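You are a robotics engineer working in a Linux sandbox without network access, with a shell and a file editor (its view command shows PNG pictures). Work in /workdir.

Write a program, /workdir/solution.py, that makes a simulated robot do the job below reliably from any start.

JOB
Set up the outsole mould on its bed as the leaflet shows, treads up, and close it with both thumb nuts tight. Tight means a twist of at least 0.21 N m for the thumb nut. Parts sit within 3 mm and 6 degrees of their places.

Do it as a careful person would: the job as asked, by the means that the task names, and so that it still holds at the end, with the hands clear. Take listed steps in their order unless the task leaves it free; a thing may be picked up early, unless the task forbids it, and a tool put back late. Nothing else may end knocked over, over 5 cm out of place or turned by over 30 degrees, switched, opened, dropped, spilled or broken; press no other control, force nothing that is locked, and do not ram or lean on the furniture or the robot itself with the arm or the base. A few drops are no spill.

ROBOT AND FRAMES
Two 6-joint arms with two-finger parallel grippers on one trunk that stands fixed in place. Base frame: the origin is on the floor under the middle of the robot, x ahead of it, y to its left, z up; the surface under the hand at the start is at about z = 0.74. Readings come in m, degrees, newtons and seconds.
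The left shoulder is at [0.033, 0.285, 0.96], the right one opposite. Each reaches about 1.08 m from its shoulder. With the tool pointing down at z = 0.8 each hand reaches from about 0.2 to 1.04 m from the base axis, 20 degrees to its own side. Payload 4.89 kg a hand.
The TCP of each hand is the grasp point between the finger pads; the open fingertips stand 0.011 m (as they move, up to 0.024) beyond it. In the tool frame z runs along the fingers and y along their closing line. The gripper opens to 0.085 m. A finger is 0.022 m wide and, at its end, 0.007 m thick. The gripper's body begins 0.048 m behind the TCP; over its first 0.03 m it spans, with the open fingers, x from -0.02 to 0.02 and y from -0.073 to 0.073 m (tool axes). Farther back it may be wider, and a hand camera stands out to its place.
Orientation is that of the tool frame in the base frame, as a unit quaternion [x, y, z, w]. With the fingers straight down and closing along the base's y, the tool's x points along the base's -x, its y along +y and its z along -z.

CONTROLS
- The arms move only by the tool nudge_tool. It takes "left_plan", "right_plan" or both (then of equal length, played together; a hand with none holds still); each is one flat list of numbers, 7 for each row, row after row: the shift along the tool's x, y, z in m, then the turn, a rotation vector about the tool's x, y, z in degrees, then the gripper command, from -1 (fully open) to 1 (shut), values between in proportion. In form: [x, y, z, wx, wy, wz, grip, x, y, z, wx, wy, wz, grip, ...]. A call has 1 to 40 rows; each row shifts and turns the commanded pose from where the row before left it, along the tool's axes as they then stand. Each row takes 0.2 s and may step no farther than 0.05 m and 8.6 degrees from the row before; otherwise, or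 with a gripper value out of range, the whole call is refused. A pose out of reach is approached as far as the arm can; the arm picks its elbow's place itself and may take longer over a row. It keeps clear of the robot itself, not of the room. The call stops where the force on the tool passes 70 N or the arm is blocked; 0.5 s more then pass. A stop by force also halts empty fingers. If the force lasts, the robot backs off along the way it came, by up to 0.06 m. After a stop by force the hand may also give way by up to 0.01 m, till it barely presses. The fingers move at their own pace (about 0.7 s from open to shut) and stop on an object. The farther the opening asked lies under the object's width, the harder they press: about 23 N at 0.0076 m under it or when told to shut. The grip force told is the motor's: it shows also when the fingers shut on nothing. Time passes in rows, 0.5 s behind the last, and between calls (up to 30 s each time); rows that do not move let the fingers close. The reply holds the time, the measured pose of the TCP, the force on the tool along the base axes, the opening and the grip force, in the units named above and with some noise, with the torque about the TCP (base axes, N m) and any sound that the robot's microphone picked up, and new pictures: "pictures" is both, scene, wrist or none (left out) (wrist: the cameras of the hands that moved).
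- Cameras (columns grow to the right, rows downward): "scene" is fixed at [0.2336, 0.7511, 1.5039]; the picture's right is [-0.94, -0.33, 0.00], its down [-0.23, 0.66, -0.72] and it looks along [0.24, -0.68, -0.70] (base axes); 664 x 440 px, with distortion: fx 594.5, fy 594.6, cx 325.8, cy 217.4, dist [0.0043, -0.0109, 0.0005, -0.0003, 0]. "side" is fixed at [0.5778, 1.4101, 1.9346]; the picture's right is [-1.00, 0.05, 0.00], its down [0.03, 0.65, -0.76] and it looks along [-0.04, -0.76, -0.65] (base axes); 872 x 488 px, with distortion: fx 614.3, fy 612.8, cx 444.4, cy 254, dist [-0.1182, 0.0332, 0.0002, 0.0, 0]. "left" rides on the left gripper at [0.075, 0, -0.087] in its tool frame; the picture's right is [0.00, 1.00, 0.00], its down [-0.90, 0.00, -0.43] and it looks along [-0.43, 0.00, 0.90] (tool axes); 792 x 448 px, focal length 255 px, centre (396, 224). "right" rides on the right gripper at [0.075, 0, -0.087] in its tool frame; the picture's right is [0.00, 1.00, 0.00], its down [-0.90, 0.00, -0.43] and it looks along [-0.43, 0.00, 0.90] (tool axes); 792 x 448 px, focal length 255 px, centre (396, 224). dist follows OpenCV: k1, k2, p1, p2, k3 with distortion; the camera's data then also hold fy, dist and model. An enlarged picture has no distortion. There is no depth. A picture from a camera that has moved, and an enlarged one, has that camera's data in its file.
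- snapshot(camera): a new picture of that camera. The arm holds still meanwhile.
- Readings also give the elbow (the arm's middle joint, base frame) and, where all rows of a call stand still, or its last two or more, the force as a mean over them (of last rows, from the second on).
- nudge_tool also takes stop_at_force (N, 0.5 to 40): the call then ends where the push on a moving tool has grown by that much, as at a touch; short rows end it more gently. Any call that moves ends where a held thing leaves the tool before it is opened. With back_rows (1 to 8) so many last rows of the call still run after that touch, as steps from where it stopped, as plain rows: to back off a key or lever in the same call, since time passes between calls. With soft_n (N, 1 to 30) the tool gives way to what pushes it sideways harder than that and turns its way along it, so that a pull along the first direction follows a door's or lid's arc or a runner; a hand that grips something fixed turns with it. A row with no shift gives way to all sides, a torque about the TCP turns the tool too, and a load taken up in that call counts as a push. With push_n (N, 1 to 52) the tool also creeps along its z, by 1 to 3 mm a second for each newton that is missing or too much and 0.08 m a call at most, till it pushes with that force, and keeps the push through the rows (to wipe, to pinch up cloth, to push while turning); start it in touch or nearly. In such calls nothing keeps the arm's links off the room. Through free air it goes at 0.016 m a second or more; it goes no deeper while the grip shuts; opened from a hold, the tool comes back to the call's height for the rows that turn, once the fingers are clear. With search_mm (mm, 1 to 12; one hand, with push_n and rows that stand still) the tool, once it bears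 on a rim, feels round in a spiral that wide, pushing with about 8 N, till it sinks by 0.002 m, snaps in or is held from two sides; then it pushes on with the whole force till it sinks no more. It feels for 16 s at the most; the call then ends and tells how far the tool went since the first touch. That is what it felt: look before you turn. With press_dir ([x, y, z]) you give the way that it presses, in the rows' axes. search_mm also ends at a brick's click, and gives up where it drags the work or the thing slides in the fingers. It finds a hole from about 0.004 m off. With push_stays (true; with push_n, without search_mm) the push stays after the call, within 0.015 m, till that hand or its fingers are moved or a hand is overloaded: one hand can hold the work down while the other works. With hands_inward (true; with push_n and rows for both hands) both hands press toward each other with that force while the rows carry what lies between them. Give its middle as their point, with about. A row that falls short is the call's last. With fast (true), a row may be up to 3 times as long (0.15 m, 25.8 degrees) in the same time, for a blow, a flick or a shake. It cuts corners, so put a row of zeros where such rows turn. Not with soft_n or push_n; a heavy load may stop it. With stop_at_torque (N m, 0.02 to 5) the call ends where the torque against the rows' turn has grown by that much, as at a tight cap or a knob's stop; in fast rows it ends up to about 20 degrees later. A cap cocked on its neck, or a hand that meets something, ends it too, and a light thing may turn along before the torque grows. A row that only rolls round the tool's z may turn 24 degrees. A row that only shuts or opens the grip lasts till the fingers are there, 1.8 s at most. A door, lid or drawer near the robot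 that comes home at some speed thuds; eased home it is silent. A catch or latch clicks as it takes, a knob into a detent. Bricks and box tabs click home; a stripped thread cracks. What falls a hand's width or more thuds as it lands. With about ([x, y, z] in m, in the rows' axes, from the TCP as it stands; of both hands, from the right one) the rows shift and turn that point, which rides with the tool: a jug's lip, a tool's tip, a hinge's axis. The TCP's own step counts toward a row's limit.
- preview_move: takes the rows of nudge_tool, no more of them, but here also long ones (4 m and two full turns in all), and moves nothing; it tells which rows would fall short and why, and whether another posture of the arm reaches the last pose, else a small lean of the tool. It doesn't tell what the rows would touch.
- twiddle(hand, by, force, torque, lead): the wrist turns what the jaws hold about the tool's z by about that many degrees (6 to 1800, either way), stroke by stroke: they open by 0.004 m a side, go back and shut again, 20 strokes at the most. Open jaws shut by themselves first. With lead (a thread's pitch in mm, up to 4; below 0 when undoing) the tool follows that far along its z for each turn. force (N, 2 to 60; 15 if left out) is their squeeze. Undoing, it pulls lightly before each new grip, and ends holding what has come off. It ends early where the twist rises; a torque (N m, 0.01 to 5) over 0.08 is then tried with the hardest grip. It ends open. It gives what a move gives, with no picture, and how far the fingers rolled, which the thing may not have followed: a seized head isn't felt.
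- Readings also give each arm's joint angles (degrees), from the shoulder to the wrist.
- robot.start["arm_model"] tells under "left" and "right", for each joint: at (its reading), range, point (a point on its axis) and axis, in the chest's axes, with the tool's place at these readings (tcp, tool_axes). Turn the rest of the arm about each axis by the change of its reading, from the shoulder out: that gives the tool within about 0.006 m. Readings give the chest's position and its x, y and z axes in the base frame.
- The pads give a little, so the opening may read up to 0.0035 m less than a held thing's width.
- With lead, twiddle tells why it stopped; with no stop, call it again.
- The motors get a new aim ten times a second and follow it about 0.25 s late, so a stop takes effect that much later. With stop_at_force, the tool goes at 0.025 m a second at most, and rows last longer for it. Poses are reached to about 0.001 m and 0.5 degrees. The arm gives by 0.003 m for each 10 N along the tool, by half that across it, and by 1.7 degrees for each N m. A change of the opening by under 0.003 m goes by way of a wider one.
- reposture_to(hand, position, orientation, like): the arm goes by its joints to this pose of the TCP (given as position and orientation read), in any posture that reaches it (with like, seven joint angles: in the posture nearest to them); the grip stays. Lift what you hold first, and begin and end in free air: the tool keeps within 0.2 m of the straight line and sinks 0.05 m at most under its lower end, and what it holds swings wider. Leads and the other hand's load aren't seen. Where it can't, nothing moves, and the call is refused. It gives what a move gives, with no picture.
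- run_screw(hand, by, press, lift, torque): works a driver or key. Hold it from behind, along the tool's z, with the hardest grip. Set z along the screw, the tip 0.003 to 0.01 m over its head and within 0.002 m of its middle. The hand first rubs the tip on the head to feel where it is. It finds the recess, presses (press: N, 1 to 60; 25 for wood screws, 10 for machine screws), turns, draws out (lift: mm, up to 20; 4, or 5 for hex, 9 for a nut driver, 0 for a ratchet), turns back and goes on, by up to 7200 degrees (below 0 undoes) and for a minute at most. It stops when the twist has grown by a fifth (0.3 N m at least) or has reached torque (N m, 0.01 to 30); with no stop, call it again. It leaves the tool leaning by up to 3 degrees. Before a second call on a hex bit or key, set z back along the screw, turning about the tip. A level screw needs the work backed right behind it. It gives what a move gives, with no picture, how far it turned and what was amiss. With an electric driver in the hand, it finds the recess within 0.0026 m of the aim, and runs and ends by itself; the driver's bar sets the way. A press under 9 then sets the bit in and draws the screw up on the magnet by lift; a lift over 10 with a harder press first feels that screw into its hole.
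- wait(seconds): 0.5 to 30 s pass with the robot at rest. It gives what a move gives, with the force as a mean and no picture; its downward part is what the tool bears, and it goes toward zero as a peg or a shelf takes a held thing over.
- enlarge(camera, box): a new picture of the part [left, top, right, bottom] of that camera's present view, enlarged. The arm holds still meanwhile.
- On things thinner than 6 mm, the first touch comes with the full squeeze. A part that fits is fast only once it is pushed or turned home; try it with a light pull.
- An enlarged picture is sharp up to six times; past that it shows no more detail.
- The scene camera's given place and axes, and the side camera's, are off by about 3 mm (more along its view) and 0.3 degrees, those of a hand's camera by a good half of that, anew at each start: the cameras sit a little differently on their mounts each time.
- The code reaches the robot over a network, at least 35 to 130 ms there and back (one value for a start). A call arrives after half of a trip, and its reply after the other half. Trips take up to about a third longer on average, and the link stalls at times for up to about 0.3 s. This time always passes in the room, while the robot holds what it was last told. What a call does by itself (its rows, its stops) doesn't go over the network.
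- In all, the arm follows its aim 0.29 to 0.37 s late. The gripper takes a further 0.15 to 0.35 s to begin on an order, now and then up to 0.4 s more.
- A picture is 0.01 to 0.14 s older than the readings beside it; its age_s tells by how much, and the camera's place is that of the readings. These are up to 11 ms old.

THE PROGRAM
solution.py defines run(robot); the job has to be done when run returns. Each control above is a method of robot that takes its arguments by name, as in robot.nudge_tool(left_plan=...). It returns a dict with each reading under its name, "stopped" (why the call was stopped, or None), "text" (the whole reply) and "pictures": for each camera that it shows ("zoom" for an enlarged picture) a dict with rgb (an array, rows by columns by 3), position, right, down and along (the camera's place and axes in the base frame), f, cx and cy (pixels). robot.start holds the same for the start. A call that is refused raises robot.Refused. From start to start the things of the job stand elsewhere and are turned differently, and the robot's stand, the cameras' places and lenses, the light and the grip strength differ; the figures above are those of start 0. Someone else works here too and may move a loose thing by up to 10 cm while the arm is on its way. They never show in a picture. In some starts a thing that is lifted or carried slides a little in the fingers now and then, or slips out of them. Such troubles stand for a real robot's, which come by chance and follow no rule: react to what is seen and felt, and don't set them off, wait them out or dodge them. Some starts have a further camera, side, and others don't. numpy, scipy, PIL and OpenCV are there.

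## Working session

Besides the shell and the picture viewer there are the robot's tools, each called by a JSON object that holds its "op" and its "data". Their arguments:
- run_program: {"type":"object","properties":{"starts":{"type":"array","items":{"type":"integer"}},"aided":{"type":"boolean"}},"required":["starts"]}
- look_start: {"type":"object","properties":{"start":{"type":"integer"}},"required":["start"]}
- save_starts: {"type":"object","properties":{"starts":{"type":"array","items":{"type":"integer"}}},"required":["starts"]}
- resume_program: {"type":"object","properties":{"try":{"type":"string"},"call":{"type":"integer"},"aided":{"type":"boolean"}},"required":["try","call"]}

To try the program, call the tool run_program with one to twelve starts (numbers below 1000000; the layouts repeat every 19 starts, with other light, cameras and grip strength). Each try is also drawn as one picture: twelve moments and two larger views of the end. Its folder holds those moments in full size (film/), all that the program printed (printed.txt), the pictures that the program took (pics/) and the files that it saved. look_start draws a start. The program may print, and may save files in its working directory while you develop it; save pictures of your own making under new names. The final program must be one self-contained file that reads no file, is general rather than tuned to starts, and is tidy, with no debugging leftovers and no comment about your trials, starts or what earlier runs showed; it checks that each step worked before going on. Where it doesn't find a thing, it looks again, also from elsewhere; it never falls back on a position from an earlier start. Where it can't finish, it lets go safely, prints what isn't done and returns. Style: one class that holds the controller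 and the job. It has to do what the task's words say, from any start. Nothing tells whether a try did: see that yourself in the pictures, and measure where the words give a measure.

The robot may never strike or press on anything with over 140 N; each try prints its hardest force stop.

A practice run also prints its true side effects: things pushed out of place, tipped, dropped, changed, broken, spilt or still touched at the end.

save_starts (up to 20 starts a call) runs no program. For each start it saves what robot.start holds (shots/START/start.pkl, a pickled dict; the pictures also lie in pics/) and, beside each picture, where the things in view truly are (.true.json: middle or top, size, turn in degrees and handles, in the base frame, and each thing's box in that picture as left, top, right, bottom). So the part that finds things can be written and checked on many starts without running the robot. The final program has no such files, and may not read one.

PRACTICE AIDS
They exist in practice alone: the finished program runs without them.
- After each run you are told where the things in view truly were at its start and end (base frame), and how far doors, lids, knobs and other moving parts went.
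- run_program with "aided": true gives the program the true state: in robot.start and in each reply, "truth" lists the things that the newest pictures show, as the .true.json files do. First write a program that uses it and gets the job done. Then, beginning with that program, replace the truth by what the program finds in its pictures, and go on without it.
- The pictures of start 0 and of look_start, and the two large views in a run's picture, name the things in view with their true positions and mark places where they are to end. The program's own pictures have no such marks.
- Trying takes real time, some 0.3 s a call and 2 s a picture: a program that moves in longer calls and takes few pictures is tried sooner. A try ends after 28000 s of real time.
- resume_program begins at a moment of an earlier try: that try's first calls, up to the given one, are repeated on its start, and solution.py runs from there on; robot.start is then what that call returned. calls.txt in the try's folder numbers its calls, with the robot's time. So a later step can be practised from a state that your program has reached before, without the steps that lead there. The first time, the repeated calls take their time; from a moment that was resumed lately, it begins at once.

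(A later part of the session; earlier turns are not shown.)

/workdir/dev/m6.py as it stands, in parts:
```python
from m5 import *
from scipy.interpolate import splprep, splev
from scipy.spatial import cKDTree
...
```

View /tmp/a.png

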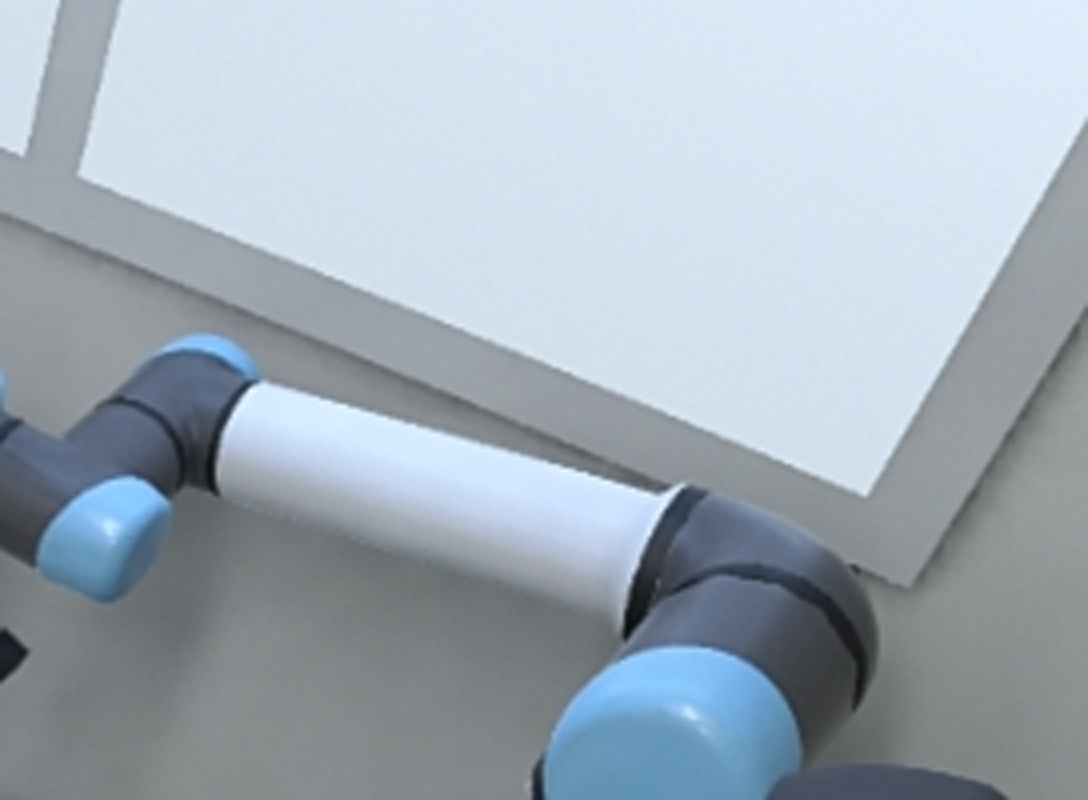

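```bash
mkdir -p /workdir/src; cd /workdir/src; cat > a_geometry.py <<'EOF'
"""Sets up the outsole mould as its leaflet shows and closes it with both thumb nuts.

The hand cameras are calibrated on the bed. Parts are found, and measured on the table, in the
fingers and in their places, by fitting their edges to pictures. Poses are 4 x 4 matrices in the
base frame, in metres; the drawings of the parts are in millimetres.
"""
from functools import lru_cache
from types import SimpleNamespace as Record

import cv2
import numpy as np
from scipy.interpolate import splev, splprep
from scipy.spatial.transform import Rotation

MM = 1e-3
UP = np.array([0.0, 0.0, 1.0])


# ---------------------------------------------------------------- poses

def pose(position=(0, 0, 0), turn=(0, 0, 0)):
    """A pose from a position and a rotation vector in degrees."""
    matrix = np.eye(4)
    matrix[:3, :3] = cv2.Rodrigues(np.radians(np.array(turn, float)))[0]
    matrix[:3, 3] = position
    return matrix


def spin(degrees):
    return pose(turn=(0, 0, degrees))


def raised(matrix, height):
    return pose((0, 0, height)) @ matrix


def inverse(matrix):
    return np.linalg.inv(matrix)


def apply(matrix, points):
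    return np.asarray(points) @ matrix[:3, :3].T + matrix[:3, 3]


def unit(vectors):
    return vectors / (np.linalg.norm(vectors, axis=-1, keepdims=True) + 1e-12)


def turn_of(matrix):
    return Rotation.from_matrix(matrix[:3, :3]).as_rotvec(degrees=True)


def angle_between(a, b):
    return np.degrees(np.arccos(np.clip(unit(a) @ unit(b), -1, 1)))


def lean_of(matrix):
    return angle_between(matrix[:3, 2], UP)


def apart(a, b):
    return np.linalg.norm(a[:3, 3] - b[:3, 3])


def screw(step):
    """The pose for a small step: three shifts in metres, three turns in radians."""
    return pose(step[:3], np.degrees(step[3:]))


EOF
cat > b_shapes.py <<'EOF'
# ---------------------------------------------------------------- drawings of the parts

def circle(radius, x=0.0, y=0.0):
    angle = np.linspace(0, 2 * np.pi, 48, endpoint=False)
    return np.c_[x + radius * np.cos(angle), y + radius * np.sin(angle)]


def box(x0, x1, y0, y1):
    return np.array([(x0, y0), (x1, y0), (x1, y1), (x0, y1)], float)


def along(outline, spacing):
    """Evenly spaced points of a counter-clockwise outline, and its outward normals there."""
    loop = np.vstack([outline, outline[:1]])
    run = np.r_[0, np.cumsum(np.linalg.norm(np.diff(loop, axis=0), axis=1))]
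    count = max(16, int(run[-1] / spacing))
    at = (np.arange(count) + 0.5) * run[-1] / count
    before, points, after = (np.c_[np.interp(at + d, run, loop[:, 0]), np.interp(at + d, run, loop[:, 1])]
                             for d in (-0.3, 0, 0.3))
    return points, unit(after - before)[:, ::-1] * (1, -1)


def sole(inset):
    """The outline of the bed's pocket (heel at -x), shrunk by inset."""
    knots = [(83.9, 3.8), (82, 15), (74, 26.1), (58, 33.6), (38, 36), (18, 33.9), (-6, 29.6), (-18, 28.7),
             (-42, 29.9), (-62, 26.2), (-76, 17.5), (-83.1, 0), (-76, -17.5), (-62, -26.1), (-42, -29.7),
             (-18, -28.6), (-6, -29.5), (18, -33.6), (28, -34.4), (48, -31.7), (67, -23.8), (80, -12.3),
             (83.9, 3.8)]
    curve = splprep(np.array(knots).T, s=0, per=True)[0]
    points, normals = along(np.array(splev(np.linspace(0, 1, 400, endpoint=False), curve)).T, 0.5)
    return points - inset * normals


def edge_rows(points, normals, z, face, convex, shade):
    """Edge samples: point, normal within the face, the face's side (+-z), whether the edge also shows
    from behind that face, and +1 or -1 if it is known to get lighter or darker along the normal."""
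    return np.c_[points, np.full(len(points), z), normals, np.tile((face, convex, shade), (len(points), 1))]


def rim(outline, z, face=1, shade=0, spacing=2.0):
    return edge_rows(*along(outline, spacing), z, face, True, shade)


def mark(outline, z, face=1, shade=0, spacing=2.0):
    return edge_rows(*along(outline, spacing), z, face, False, shade)


def tread(outline):
    """Both edges of the dark wavy ribs within the outline of an insert."""
    y = np.arange(-36, 36, 2.0)
    phase = 2 * np.pi * (y + 0.15) / 23.3
    normals = unit(np.c_[np.ones_like(y), -2.1 * 2 * np.pi / 23.3 * np.cos(phase)])
    rows = np.vstack([edge_rows(np.c_[x + 2.1 * np.sin(phase) + 1.39 * side, y], side * normals, 15.5, 1, False, 1)
                      for x in np.delete(-79.85 + 7.2 * np.arange(23), (7, 15)) for side in (-1, 1)])
    depth = np.array([cv2.pointPolygonTest(outline.astype(np.float32), tuple(row[:2]), True) for row in rows])
    return rows[(depth > 3) & (np.hypot(*(rows[:, :2] - BUTTON_HOLE).T) > 12.5)]


def make_shape(name, prisms, edges=(), barrels=(), grips=(), colour=None, patches=(), origin=(0, 0), seat=0.0):
    """A shape about its own origin, which lies at origin and height seat in the bed's frame.

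    prisms: (outline, foot, top) that make up its body; barrels: (radius, foot, top) of a round part;
    grips: (x, y, direction of closing, width, depth below the top); patches: spots that show its colour.
    """
    shift = np.array([*origin, 0.0])
    solids, hull = [], []
    for outline, foot, top in prisms:
        outline = outline - shift[:2]
        corner = outline.min(0) - 40
        inside = np.ones(np.ceil((outline.max(0) + 40 - corner) * 2).astype(int)[::-1], np.uint8)
        cv2.fillPoly(inside, [np.round((outline - corner) * 2).astype(np.int32)], 0)
        solids.append(Record(corner=corner * MM, foot=foot * MM, top=top * MM,
                             distance=cv2.distanceTransform(inside, cv2.DIST_L2, 5) * 0.5 * MM))
        points = along(outline, 8)[0]
        hull += [np.c_[points, np.full(len(points), z)] * MM for z in (foot, top)]
    rows = np.vstack(edges) if edges else np.zeros((0, 8))
    return Record(name=name, solids=solids, hull=np.vstack(hull), colour=colour,
                  size=np.linalg.norm(np.vstack(hull), axis=1).max(), height=max(s.top for s in solids),
                  points=(rows[:, :3] - shift) * MM, normals=np.c_[rows[:, 3:5], np.zeros(len(rows))],
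                  face=rows[:, 5], convex=rows[:, 6] > 0, shade=rows[:, 7], barrels=np.array(barrels) * MM,
                  round=len(barrels) > 0, home=pose(np.array([*origin, seat]) * MM),
                  patches=(np.reshape(patches, (-1, 3)) - shift) * MM,
                  grips=[Record(point=np.array([x - origin[0], y - origin[1]]) * MM, direction=direction,
                                width=width * MM, depth=depth * MM) for x, y, direction, width, depth in grips])


def make_insert(name, x0, x1, grips, holes=()):
    outline = sole(1.6)
    outline = outline[(outline[:, 0] >= x0) & (outline[:, 0] <= x1)]
    edges = [tread(outline), rim(outline, 14.6), rim(outline, 0.4, -1, spacing=4)]
    edges += [mark(hole, z, face) for hole in holes for z, face in ((15, 1), (0, -1))]
    return make_shape(name, [(outline, 0, 16)], edges, grips=grips, origin=((x0 + x1) / 2, 0), seat=BED_TOP - 5)


def make_ring(name, side, colour):
    inner = sole(0)
    inner = inner[inner[:, 1] * side > 0.5]
    inner = inner[np.argsort(-np.arctan2(inner[:, 1] * side, inner[:, 0]))]
    outer = np.array([(99.6, 0.4), (99.6, 57), (95, 61.6), (-95, 61.6), (-99.6, 57), (-99.6, 0.4)]) * (1, side)
    outline = np.vstack([inner, outer])[::side]
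    edges = [rim(outline, 19.8, spacing=3), rim(outline, 0.3, -1, spacing=8)]
    edges += [mark(circle(7, x, 47 * side), 20) for x in (-78, 78)]
    grips = [(-11, 45.3 * side, 90, 33.4, 7.5), (36, 48.3 * side, 90, 27.5, 7.5), (-44, 45.5 * side, 90, 33, 7.5)]
    return make_shape(name, [(outline, 0, 20)], edges, grips=grips, colour=colour, origin=(0, 31 * side),
                      patches=[(x, 50 * side, 20) for x in range(-60, 61, 20)], seat=BED_TOP)


def make_lid():
    quarter = np.array([(135.6, 6), (132.5, 14.5), (124, 17.6), (99.6, 17.6), (99.6, 57), (95, 61.6)])
    half = np.vstack([quarter, quarter[::-1] * (-1, 1)])
    outline, handle = np.vstack([half, -half]), box(-22, 34, -10, 10)
    holes = [circle(7.15, *at) for at in PIN_HOLES] + [circle(5.8, *at) for at in STUDS]
    edges = [rim(outline, 6.8, spacing=5), rim(handle, 32.3), mark(circle(6.8, *SPRUE_HOLE), 7, spacing=0.7)]
    edges += [mark(hole, 7) for hole in holes]
    return make_shape("lid", [(outline, 0, 7), (handle, 7, 33)], edges, seat=BED_TOP + 20, colour="black",
                      grips=[(2, 0, 90, 20, 20), (6, 0, 0, 56, 20)], patches=[(x, 0, 33) for x in (-14, 6, 26)])


def make_round(name, barrels, edges, depth, colour=None, patch=(0, 0)):
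    radius = barrels[0][0]
    return make_shape(name, [(circle(r), foot, top) for r, foot, top in barrels], edges, barrels,
                      [(0, 0, direction, 2 * radius, depth) for direction in range(0, 180, 15)], colour,
                      [(x, y, patch[1]) for x, y in circle(patch[0])[::6]])


def make_bed():
    plate = box(-145, 145, -75, 75)
    edges = [rim(plate, BED_TOP, shade=1, spacing=6), mark(sole(0.3), BED_TOP, shade=1, spacing=4)]
    edges += [mark(circle(6.8, *at), BED_TOP, shade=1) for at in PIN_HOLES]
    edges += [mark(circle(3, *at), STUD_TOP, shade=-1) for at in STUDS]
    bolts = [(circle(5, x, y), 0, BED_TOP + 3) for x in (-135, 135) for y in (-63, 63)]
    studs = [(circle(4, *at), 0, STUD_TOP) for at in STUDS]
    return make_shape("bed", [(plate, 0, BED_TOP)] + studs + bolts, edges)


TABLE = 0.74
BED_TOP, STUD_TOP, PIN_DEPTH = 25, 65.6, 14
PIN_HOLES = [(-78, 47), (78, 47), (-78, -47), (78, -47)]
STUDS = [(-118, 0), (118, 0)]
BUTTON_HOLE, SPRUE_HOLE = (-0.9, 0), (-60, 0)

BED = make_bed()
HEEL = make_insert("heel insert", -81.6, -29.2, [(-55.3, 0, 0, 52, 8), (-41, 0, 90, 56.6, 8)])
ARCH = make_insert("arch insert", -28.3, 26.8, [(-16, 0, 90, 56.5, 8), (-0.7, 0, 0, 55, 8)],
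                   [circle(8.6, *BUTTON_HOLE)])
TOE = make_insert("toe insert", 27.5, 82.4, [(55, 3, 0, 54.7, 8), (38, 0.8, 84, 67.5, 8)])
BLUE_RING = make_ring("blue side ring", 1, "blue")
YELLOW_RING = make_ring("yellow side ring", -1, "yellow")
LID = make_lid()
BUTTON = make_round("size button", [(7.5, 0, 19)], [rim(circle(7.4), 18.6), rim(circle(7.4), 0.7, -1)],
                    8, "orange", (5.8, 19))
PIN = make_round("guide pin", [(6, 3, 43), (3.7, 0, 46)],
                 [mark(circle(3.7), 46), rim(circle(6), 43), rim(circle(6), 3, -1), mark(circle(3.7), 0, -1)], 22)
BUSH = make_round("sprue bush", [(11, 7, 19), (6, 0, 7)],
                  [rim(circle(10.8), 18.8), mark(circle(5), 19), rim(circle(10.9), 7.2, -1), mark(circle(5.5), 0, -1)],
                  9.5, "yellow", (8, 19))
NUT = make_round("thumb nut", [(14.7, 4, 16), (9, 0, 4)],
                 [rim(circle(14.6), 15.7), mark(circle(4.4), 16), rim(circle(14.6), 4.3, -1), mark(circle(9), 0, -1)],
                 10, "black", (10, 16))

# What stands fixed at the station, in the bed's frame, and the walls behind it and at its toe end.
FIXTURES = [(make_shape("pin rack", [(box(180, 438, 20, 62), 0, 20)]), np.eye(4)),
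            (make_shape("trial outsoles", [(box(350, 535, 205, 390), 0, 10)]), np.eye(4)),
            (make_shape("leaflet", [(np.array([(208, 0), (410, 0), (410, 275), (208, 6)], float), -145, 285)]),
             pose(turn=np.full(3, 120 / np.sqrt(3))))]
SIDE_WALL, BACK_WALL, TABLE_FRONT = 0.6, 0.42, -0.385


def distance_to(shape, matrix, points):
    """How far each point is from the body of the shape at that pose; 0 inside."""
    local = apply(inverse(matrix), points)
    nearest = np.full(local.shape[:-1], np.inf)
    for solid in shape.solids:
        cell = (local[..., :2] - solid.corner) / (0.5 * MM)
        index = np.clip(cell.round(), 0, np.array(solid.distance.shape[::-1]) - 1).astype(int)
        beyond = np.maximum(np.linalg.norm(cell - index, axis=-1) - 1, 0) * 0.5 * MM
        over = np.maximum(0, np.maximum(local[..., 2] - solid.top, solid.foot - local[..., 2]))
        nearest = np.minimum(nearest, np.hypot(solid.distance[index[..., 1], index[..., 0]] + beyond, over))
    return nearest


EOF
cat > c_robot.py <<'EOF'
# ---------------------------------------------------------------- the hand and the arm

OPEN = 0.085
FINGERS_DOWN = pose(turn=(0, 180, 0))
CAMERA_MOUNT = pose((0.075, 0, -0.0873), (0, -25.5, 0)) @ spin(90)
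SIDE = {"left": 1, "right": -1}


def fingertip(opening):
    """How far the fingertips stand beyond the TCP; they swing forward as they close."""
    return np.sqrt(0.05715 ** 2 - (opening / 2 - 0.0053) ** 2) - 0.0326


@lru_cache(maxsize=None)
def hand_spheres(opening):
    """Spheres (x, y, z, radius in the tool frame) that fill the hand at that opening."""
    half, tip = opening / 2 / MM, fingertip(opening) / MM
    finger = [(x, half + 3.6, tip - z, 3.6) for x in (-7.7, -3.9, 0, 3.9, 7.7) for z in (3.4, 8, 14, 20, 27, 34)]
    finger += [(x, half + 9, tip - z, 5) for x in (-3.5, 3.5) for z in (11, 18, 26, 34)]
    finger += [(x, half + y, tip - 47, 9) for x in (-9, 0, 9) for y in (7, 20)]
    finger += [(x, (1 - t) * (half + 20) + t * 58, (1 - t) * (tip - 47) - t * 72, 12) for x in (-6, 6)
               for t in (0.33, 0.67, 1)]
    finger.append((0, 18, -70, 22))
    body = [(0, 0, z, 40) for z in (-100, -130, -165, -200)] + [(0, 0, -250, 52)]
    cameras = [(81, 0, -99, 22), (52, 0, -113, 14), (-42, 0, -92, 20), (-42, 0, -112, 20)]
    return np.vstack([finger, np.array(finger) * (1, -1, 1, 1), body, cameras]) * MM


def arm_posture(hand, base, tools):
    """For tool poses (n x 4 x 4): the reach that is left, the last joint's angle and the wrist's spheres."""
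    wrist = tools[:, :3, 3] - 0.242 * tools[:, :3, 2] - base
    span = np.maximum(np.hypot(wrist[:, 0], wrist[:, 1]), 0.135)
    heading = np.arctan2(wrist[:, 1], wrist[:, 0]) + SIDE[hand] * np.arcsin(0.134 / span)
    across = np.c_[-np.sin(heading), np.cos(heading), np.zeros(len(heading))]
    ahead = unit(np.cross(tools[:, :3, 2], across))
    knuckle = wrist - 0.1 * ahead
    stretch = np.linalg.norm(knuckle + SIDE[hand] * 0.134 * across, axis=1)
    roll = np.degrees(np.arctan2((tools[:, :3, 1] * ahead).sum(1), -(tools[:, :3, 0] * ahead).sum(1)))
    centres = np.stack([knuckle + SIDE[hand] * out * across for out in (0, 0.075, 0.147)], 1) + base
    return np.minimum(0.817 - stretch, stretch - 0.17), roll, centres


def tool_pose(position, yaw=0.0, pitch=0.0):
    """Fingers down, turned by yaw about the vertical and leaning by pitch about their closing line."""
    return pose(position, (0, 0, yaw)) @ pose(turn=(0, pitch, 0)) @ FINGERS_DOWN


def yaw_and_lean(tool):
    upright = tool @ FINGERS_DOWN
    yaw = np.degrees(np.arctan2(upright[1, 0] - upright[0, 1], upright[0, 0] + upright[1, 1]))
    return yaw, turn_of(spin(-yaw) @ upright)


def glide(start, goal, extra_turn=0.0, step=0.04, step_degrees=8.0):
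    """Tool poses on the straight line from start to goal, with a gentle start and stop."""
    (yaw0, lean0), (yaw1, lean1) = yaw_and_lean(start), yaw_and_lean(goal)
    sweep = (yaw1 - yaw0 + 180) % 360 - 180 + extra_turn
    need = max(apart(start, goal) / step, np.hypot(sweep, np.linalg.norm(lean1 - lean0)) / step_degrees)
    count = int(np.ceil(need)) + (2 if need > 0.5 else 0)
    pace = np.minimum(np.minimum(np.arange(1, count + 1), np.arange(count, 0, -1)), 3)
    return [pose(start[:3, 3] + t * (goal[:3, 3] - start[:3, 3]), (0, 0, yaw0 + t * sweep))
            @ pose(turn=lean0 + t * (lean1 - lean0)) @ FINGERS_DOWN for t in np.cumsum(pace) / pace.sum()]


EOF
cat > d_vision.py <<'EOF'
# ---------------------------------------------------------------- pictures

def project(view, points):
    local = apply(inverse(view.camera), points)
    return local[..., :2] / np.maximum(local[..., 2:], 1e-3) * view.f + view.centre


def in_frame(view, pixels, border=3):
    return ((pixels > border) & (pixels < np.array(view.rgb.shape[1::-1]) - 1 - border)).all(-1)


def sample(view, pixels, blur):
    """Colours at the pixels (rows x columns x 2) of the picture, smoothed over about blur pixels."""
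    level = max(0, int(round(2 * np.log2(max(blur, 0.1) / 0.8))))
    if level not in view.blurred:
        view.blurred[level] = cv2.GaussianBlur(view.rgb.astype(np.float32), (0, 0), 0.8 * 2 ** (level / 2))
    return cv2.remap(view.blurred[level], pixels.astype(np.float32), None, cv2.INTER_LINEAR,
                     borderMode=cv2.BORDER_REPLICATE)


def behind_hand(view, points):
    """Which points the camera's own hand hides."""
    spheres = hand_spheres(view.opening)
    spheres = spheres[spheres[:, 2] > -0.08]
    centres = apply(view.tool, spheres[:, :3]) - view.camera[:3, 3]
    rays = points - view.camera[:3, 3]
    depth = unit(rays) @ centres.T
    hits = (centres ** 2).sum(1) - depth ** 2 < (spheres[:, 3] + 0.8 * MM) ** 2
    return (hits & (depth < np.linalg.norm(rays, axis=1)[:, None] + 3 * MM)).any(1)


def visible_edges(shape, matrix, eye):
    """Points of the edges that show from eye, the directions across and along them, and their shades."""
    local_eye = apply(inverse(matrix), eye)
    to_eye = local_eye - shape.points
    shows = (to_eye[:, 2] * shape.face > 0) | (shape.convex & ((to_eye * shape.normals).sum(1) > 0))
    points, normals, shade = shape.points[shows], shape.normals[shows], shape.shade[shows]
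    tangents = np.cross(UP, normals)
    for radius, foot, top in shape.barrels[:1]:
        off_axis = np.hypot(*local_eye[:2])
        if off_axis < 0.15 * abs(local_eye[2]):
            continue
        heights = np.arange(foot + MM, top, 2 * MM)
        for side in (-1, 1):
            angle = np.arctan2(local_eye[1], local_eye[0]) + side * np.arccos(radius / off_axis)
            outward = np.tile((np.cos(angle), np.sin(angle), 0), (len(heights), 1))
            points = np.vstack([points, radius * outward + heights[:, None] * UP])
            normals, tangents = np.vstack([normals, outward]), np.vstack([tangents, 0 * outward + UP])
            shade = np.r_[shade, 0 * heights]
    across = unit(np.cross(points - local_eye, tangents))
    across *= np.where((across * normals).sum(1) < 0, -1, 1)[:, None]
    return apply(matrix, points), across @ matrix[:3, :3].T, tangents @ matrix[:3, :3].T, shade


def find_edges(view, shape, matrix, reach):
    """Looks up to reach to either side of each visible edge point for the edge in the picture.

    Gives the points, the directions looked along, the offsets found (nan for none) and the shades.
    """
    eye = view.camera[:3, 3]
    points, across, tangents, shade = visible_edges(shape, matrix, eye)
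    keep = in_frame(view, project(view, points), 5) & ~behind_hand(view, points)
    points, across, tangents, shade = points[keep], across[keep], tangents[keep], shade[keep]
    if not len(points):
        return points, across, shade, shade
    pixel = np.mean((points - eye) @ view.camera[:3, 2]) / view.f
    reach = max(reach, 1.5 * pixel)
    step = max(reach / 10, pixel / 2)
    offsets = np.arange(-int(reach / step) - 2, int(reach / step) + 3) * step
    line = points[:, None] + offsets[:, None] * across[:, None]
    shift = max(0.4 * MM, pixel) * tangents[:, None]
    before, middle, after = (sample(view, project(view, line + k * shift), step / pixel) for k in (-1, 0, 1))
    profile = (before + middle + after) / 3
    slope = profile[:, 2:] - profile[:, :-2]
    strength = np.where(shade[:, None] == 0, np.linalg.norm(slope, axis=2) / np.sqrt(3), shade[:, None] * slope.mean(2))
    peaks = (strength[:, 1:-1] >= strength[:, :-2]) & (strength[:, 1:-1] > strength[:, 2:])
    nearness = np.exp(-0.5 * (offsets[2:-2] / reach) ** 2)
    best = np.argmax(peaks * np.maximum(strength[:, 1:-1], 0) * nearness, axis=1)
    row = np.arange(len(best))
    low, peak, high = (strength[row, best + k] for k in range(3))
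    offset = offsets[best + 2] + step * np.clip((high - low) / (2 * (2 * peak - low - high) + 1e-6), -0.5, 0.5)
    lengthwise = np.linalg.norm((after - before)[row, best + 2], axis=1) / np.sqrt(3) / np.linalg.norm(shift[0])
    found = peaks[row, best] & (peak > 2.5) & (lengthwise < 0.6 * peak / step)
    return points, across, np.where(found, offset, np.nan), shade


def lever(points, across, frame):
    """How much a step of the frame, in its own axes, moves each point along its direction."""
    local, direction = apply(inverse(frame), points), across @ frame[:3, :3]
    return np.c_[direction, np.cross(local, direction)]


def robust_step(matrix, offsets, scale, spread, so_far):
    """Solves matrix @ step = offsets despite outliers; so_far + step is held to within about spread."""
    step = np.zeros(matrix.shape[1])
    for widen in (4, 2, 1, 1):
        weights = 1 / (1 + ((offsets - matrix @ step) / (widen * scale)) ** 2) / (0.6 * MM) ** 2
        step = np.linalg.solve((matrix.T * weights) @ matrix + np.diag(spread ** -2.0),
                               (matrix.T * weights) @ offsets - so_far / spread ** 2)
    return step


def spread_of(shifts, turns):
    return np.r_[np.array(shifts) * MM, np.radians(turns)]


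RESTING = spread_of((20, 20, 0.01), (0.01, 0.01, 30))


def fit(views, shape, matrix, spread=RESTING, axes=np.eye(4), reaches=(3, 2, 1.2, 0.8)):
    """Moves the pose, by about spread along and about the given axes, until its edges meet the pictures'."""
    frame = axes.copy()
    frame[:3, 3] = apply(matrix, (0, 0, shape.height / 2))
    within, moved = inverse(frame) @ matrix, np.zeros(6)
    for reach in np.array(reaches) * MM:
        points, across, offsets, _ = map(np.concatenate, zip(*(find_edges(view, shape, frame @ within, reach)
                                                               for view in views)))
        found = np.isfinite(offsets)
        step = robust_step(lever(points[found], across[found], frame), offsets[found], reach / 4, spread, moved)
        frame, moved = frame @ screw(step), moved + step
    return frame @ within


def agreement(views, shape, matrix):
    """From 0 to 1, how much of the shape at that pose the pictures show."""
    _, _, offsets, shade = map(np.concatenate, zip(*(find_edges(view, shape, matrix, 1.5 * MM) for view in views)))
    if len(offsets) < 0.2 * len(shape.points):
        return 0.0
    met = np.abs(np.nan_to_num(offsets, nan=1.0)) < 0.6 * MM
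    return float(np.mean([met[group].mean() for group in (shade == 0, shade != 0) if group.sum() > 0.1 * len(met)]))


def gradient_field(views, height, corner, cells, cell):
    """Directions of the edges on a level plane as complex numbers: with their sense, and doubled without."""
    x, y = np.meshgrid(*(corner[k] + np.arange(cells[k]) * cell for k in (0, 1)))
    grid = np.dstack([x, y, np.full(x.shape, height)])
    signed, unsigned, total = np.zeros(x.shape, np.complex64), np.zeros(x.shape, np.complex64), 1e-6
    for view in views:
        pixels = project(view, grid)
        drop = view.camera[2, 3] - height
        colours = sample(view, pixels, 0.5 * cell * view.f / drop)
        slope = cv2.Sobel(colours, cv2.CV_32F, 1, 0, scale=0.25) + 1j * cv2.Sobel(colours, cv2.CV_32F, 0, 1, scale=0.25)
        grey, doubled = slope.mean(2), (slope ** 2).mean(2)
        weight = in_frame(view, pixels) * (drop / np.linalg.norm(grid - view.camera[:3, 3], axis=2)) ** 3
        signed += weight * grey / (np.abs(grey) + 6)
        unsigned += weight * doubled / (np.abs(doubled) + 36)
        total = total + weight
    return signed / total, unsigned / total


def candidates(views, shape, rest, area, count):
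    """The likeliest poses of the shape, lying as in rest but anywhere in the area (x0, y0, x1, y1)."""
    cell = (1 if shape.size < 0.06 else 2) * MM
    points, across, _, shade = visible_edges(shape, rest, rest[:3, 3] + 100 * UP)
    height = np.percentile(points[:, 2], 70)
    level = np.abs(points[:, 2] - height) < 4 * MM
    spots, normals = ((v[level, 0] + 1j * v[level, 1]) for v in (points - rest[:3, 3], across))
    shade = shade[level]
    half = int(np.abs(spots).max() / cell) + 2
    corner = np.array(area[:2]) - half * cell
    cells = [cv2.getOptimalDFTSize(int(extent / cell) + 2 * half) for extent in np.subtract(area[2:], area[:2])]
    spectra = [fft2(field) for field in gradient_field(views, height, corner, cells, cell)]
    groups = [(spectrum, members, power) for spectrum, members, power in zip(spectra, (shade != 0, shade == 0), (1, 2))
              if members.any()]
    upright_round = shape.round and abs(rest[2, 2]) > 0.99
    best, best_yaw = np.zeros(cells[::-1]), np.zeros(cells[::-1])
    for yaw in [0] if upright_round else np.arange(0, 360, min(10, np.degrees(2.2 / half))):
        turned = np.exp(1j * np.radians(yaw))
        column, row = (np.round(part(spots * turned / cell)).astype(int) for part in (np.real, np.imag))
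        product = 0
        for spectrum, members, power in groups:
            template = np.zeros(cells[::-1], np.complex64)
            values = (normals * turned) ** power * np.where(shade == 0, 1, shade)
            np.add.at(template, (row[members], column[members]), values[members] / members.sum())
            product = product + spectrum * np.conj(fft2(template)) / len(groups)
        score = ifft2(product).real
        best_yaw, best = np.where(score > best, yaw, best_yaw), np.maximum(score, best)
    best[:half], best[-half:], best[:, :half], best[:, -half:] = 0, 0, 0, 0
    rows, columns = np.nonzero((best > 0.1) & (best == cv2.dilate(best, np.ones((7, 7), np.uint8))))
    order = np.argsort(-best[rows, columns])[:count]
    flat = pose((*-rest[:2, 3], 0)) @ rest
    return [pose((*(corner + cell * np.array([c, r])), 0), (0, 0, best_yaw[r, c])) @ flat
            for r, c in zip(rows[order], columns[order])]


EOF
sed -i 's/^from scipy.interpolate/from scipy.fft import fft2, ifft2\nfrom scipy.interpolate/' a_geometry.py
cat a_geometry.py b_shapes.py c_robot.py d_vision.py > ../dev/lib.py
cd ../dev; cat > t1.py <<'EOF'
import time; t=time.time()
from lib import *
print('import',time.time()-t)
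import pickle
np.set_printoptions(precision=3,suppress=True,linewidth=200)
L=pickle.load(open('../runs/006_start0/close.pkl','rb'))
x=np.load('xb.npy')
def tool(r,h):
    T=np.eye(4); T[:3,:3]=Rotation.from_quat(r[h+'_orientation']).as_matrix(); T[:3,3]=r[h+'_position']; return T
print(CAMERA_MOUNT, FIXTURES[2][1])
ims=[]
for n,h,z,p,r in L:
    if n=='hand':
        T=tool(r,h); e=x[12:18]
        v=Record(rgb=z['rgb'],f=z['f'],centre=np.array([z['cx'],z['cy']])-.5,camera=T@CAMERA_MOUNT@pose(e[:3]/1000,e[3:]))
        im=z['rgb'].copy(); S=hand_spheres(r['left_width']); C=apply(tool(r,'left'),S[:,:3])
        for c,s in zip(C,S):
            u=project(v,c); cv2.circle(im,(int(u[0]),int(u[1])),int(s[3]*v.f/((c-v.camera[:3,3])@v.camera[:3,2])),(0,255,0),1)
        ims.append(im[::-1,::-1][:,150:600])
cv2.imwrite('/tmp/a.png',np.hstack([ims[0],ims[1],ims[3]])[...,::-1])
for n,h,z,p,r in L[::3]:
    a=arm_posture(h,np.array([0.06,0.42*SIDE[h],0.96]),tool(r,h)[None]); q=r[h+'_joint angles']
    print(h,a[0],0.817-np.sqrt(.425**2+.392**2+2*.425*.392*np.cos(np.radians(q[3]))),a[1],q[6],a[2][0,2])
print(arm_posture('right',np.array([0.06,-0.42,0.96]),tool_pose((0.544,-0.435,1.026),0,-1)[None]))
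EOF
python3 t1.py
```

```text
import 0.5058491230010986
[[ 0.    -0.903 -0.431  0.075]
 [ 1.     0.     0.     0.   ]
 [ 0.    -0.431  0.903 -0.087]
 [ 0.     0.     0.     1.   ]] [[-0.  0.  1.  0.]
 [ 1. -0.  0.  0.]
 [ 0.  1. -0.  0.]
 [ 0.  0.  0.  1.]]
right [0.201] 0.20095663404666853 [26.335] 26.4 [ 0.579 -0.176  1.186]
right [0.232] 0.23232195222802254 [71.408] 71.5 [ 0.598 -0.312  1.162]
right [0.261] 0.26084706399995716 [65.224] 65.3 [ 0.485 -0.12   1.157]
right [0.198] 0.19862431631448807 [-31.276] -31.3 [ 0.572 -0.155  1.185]
right [0.238] 0.2383199991260132 [-151.375] -151.4 [ 0.534 -0.176  1.186]
right [0.293] 0.29287014784193754 [-71.707] -71.6 [ 0.526 -0.287  1.16 ]
right [0.089] 0.5578912287513578 [-83.139] -83.1 [ 0.286 -0.463  1.08 ]
left [0.201] 0.20048923550389053 [-26.465] 26.5 [0.579 0.176 1.187]
left [0.243] 0.24235376506785 [-146.324] 146.4 [0.54  0.199 1.186]
left [0.26] 0.2603259187665792 [-65.505] 65.4 [0.485 0.119 1.157]
left [0.184] 0.18397678103578996 [77.298] -77.2 [0.516 0.028 1.158]
left [0.24] 0.23932582142830483 [151.095] -151.1 [0.533 0.176 1.185]
left [0.213] 0.21327176998097863 [20.961] -21.0 [0.625 0.356 1.164]
right [0.25] 0.39648236048218943 [-68.331] -68.4 [ 0.474 -0.389  1.029]
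right [0.25] 0.39648236048218943 [-68.364] -68.5 [ 0.474 -0.389  1.029]
(array([0.303]), array([-17.998]), array([[[ 0.445, -0.404,  1.266],
        [ 0.422, -0.475,  1.266],
        [ 0.399, -0.544,  1.266]]]))
```

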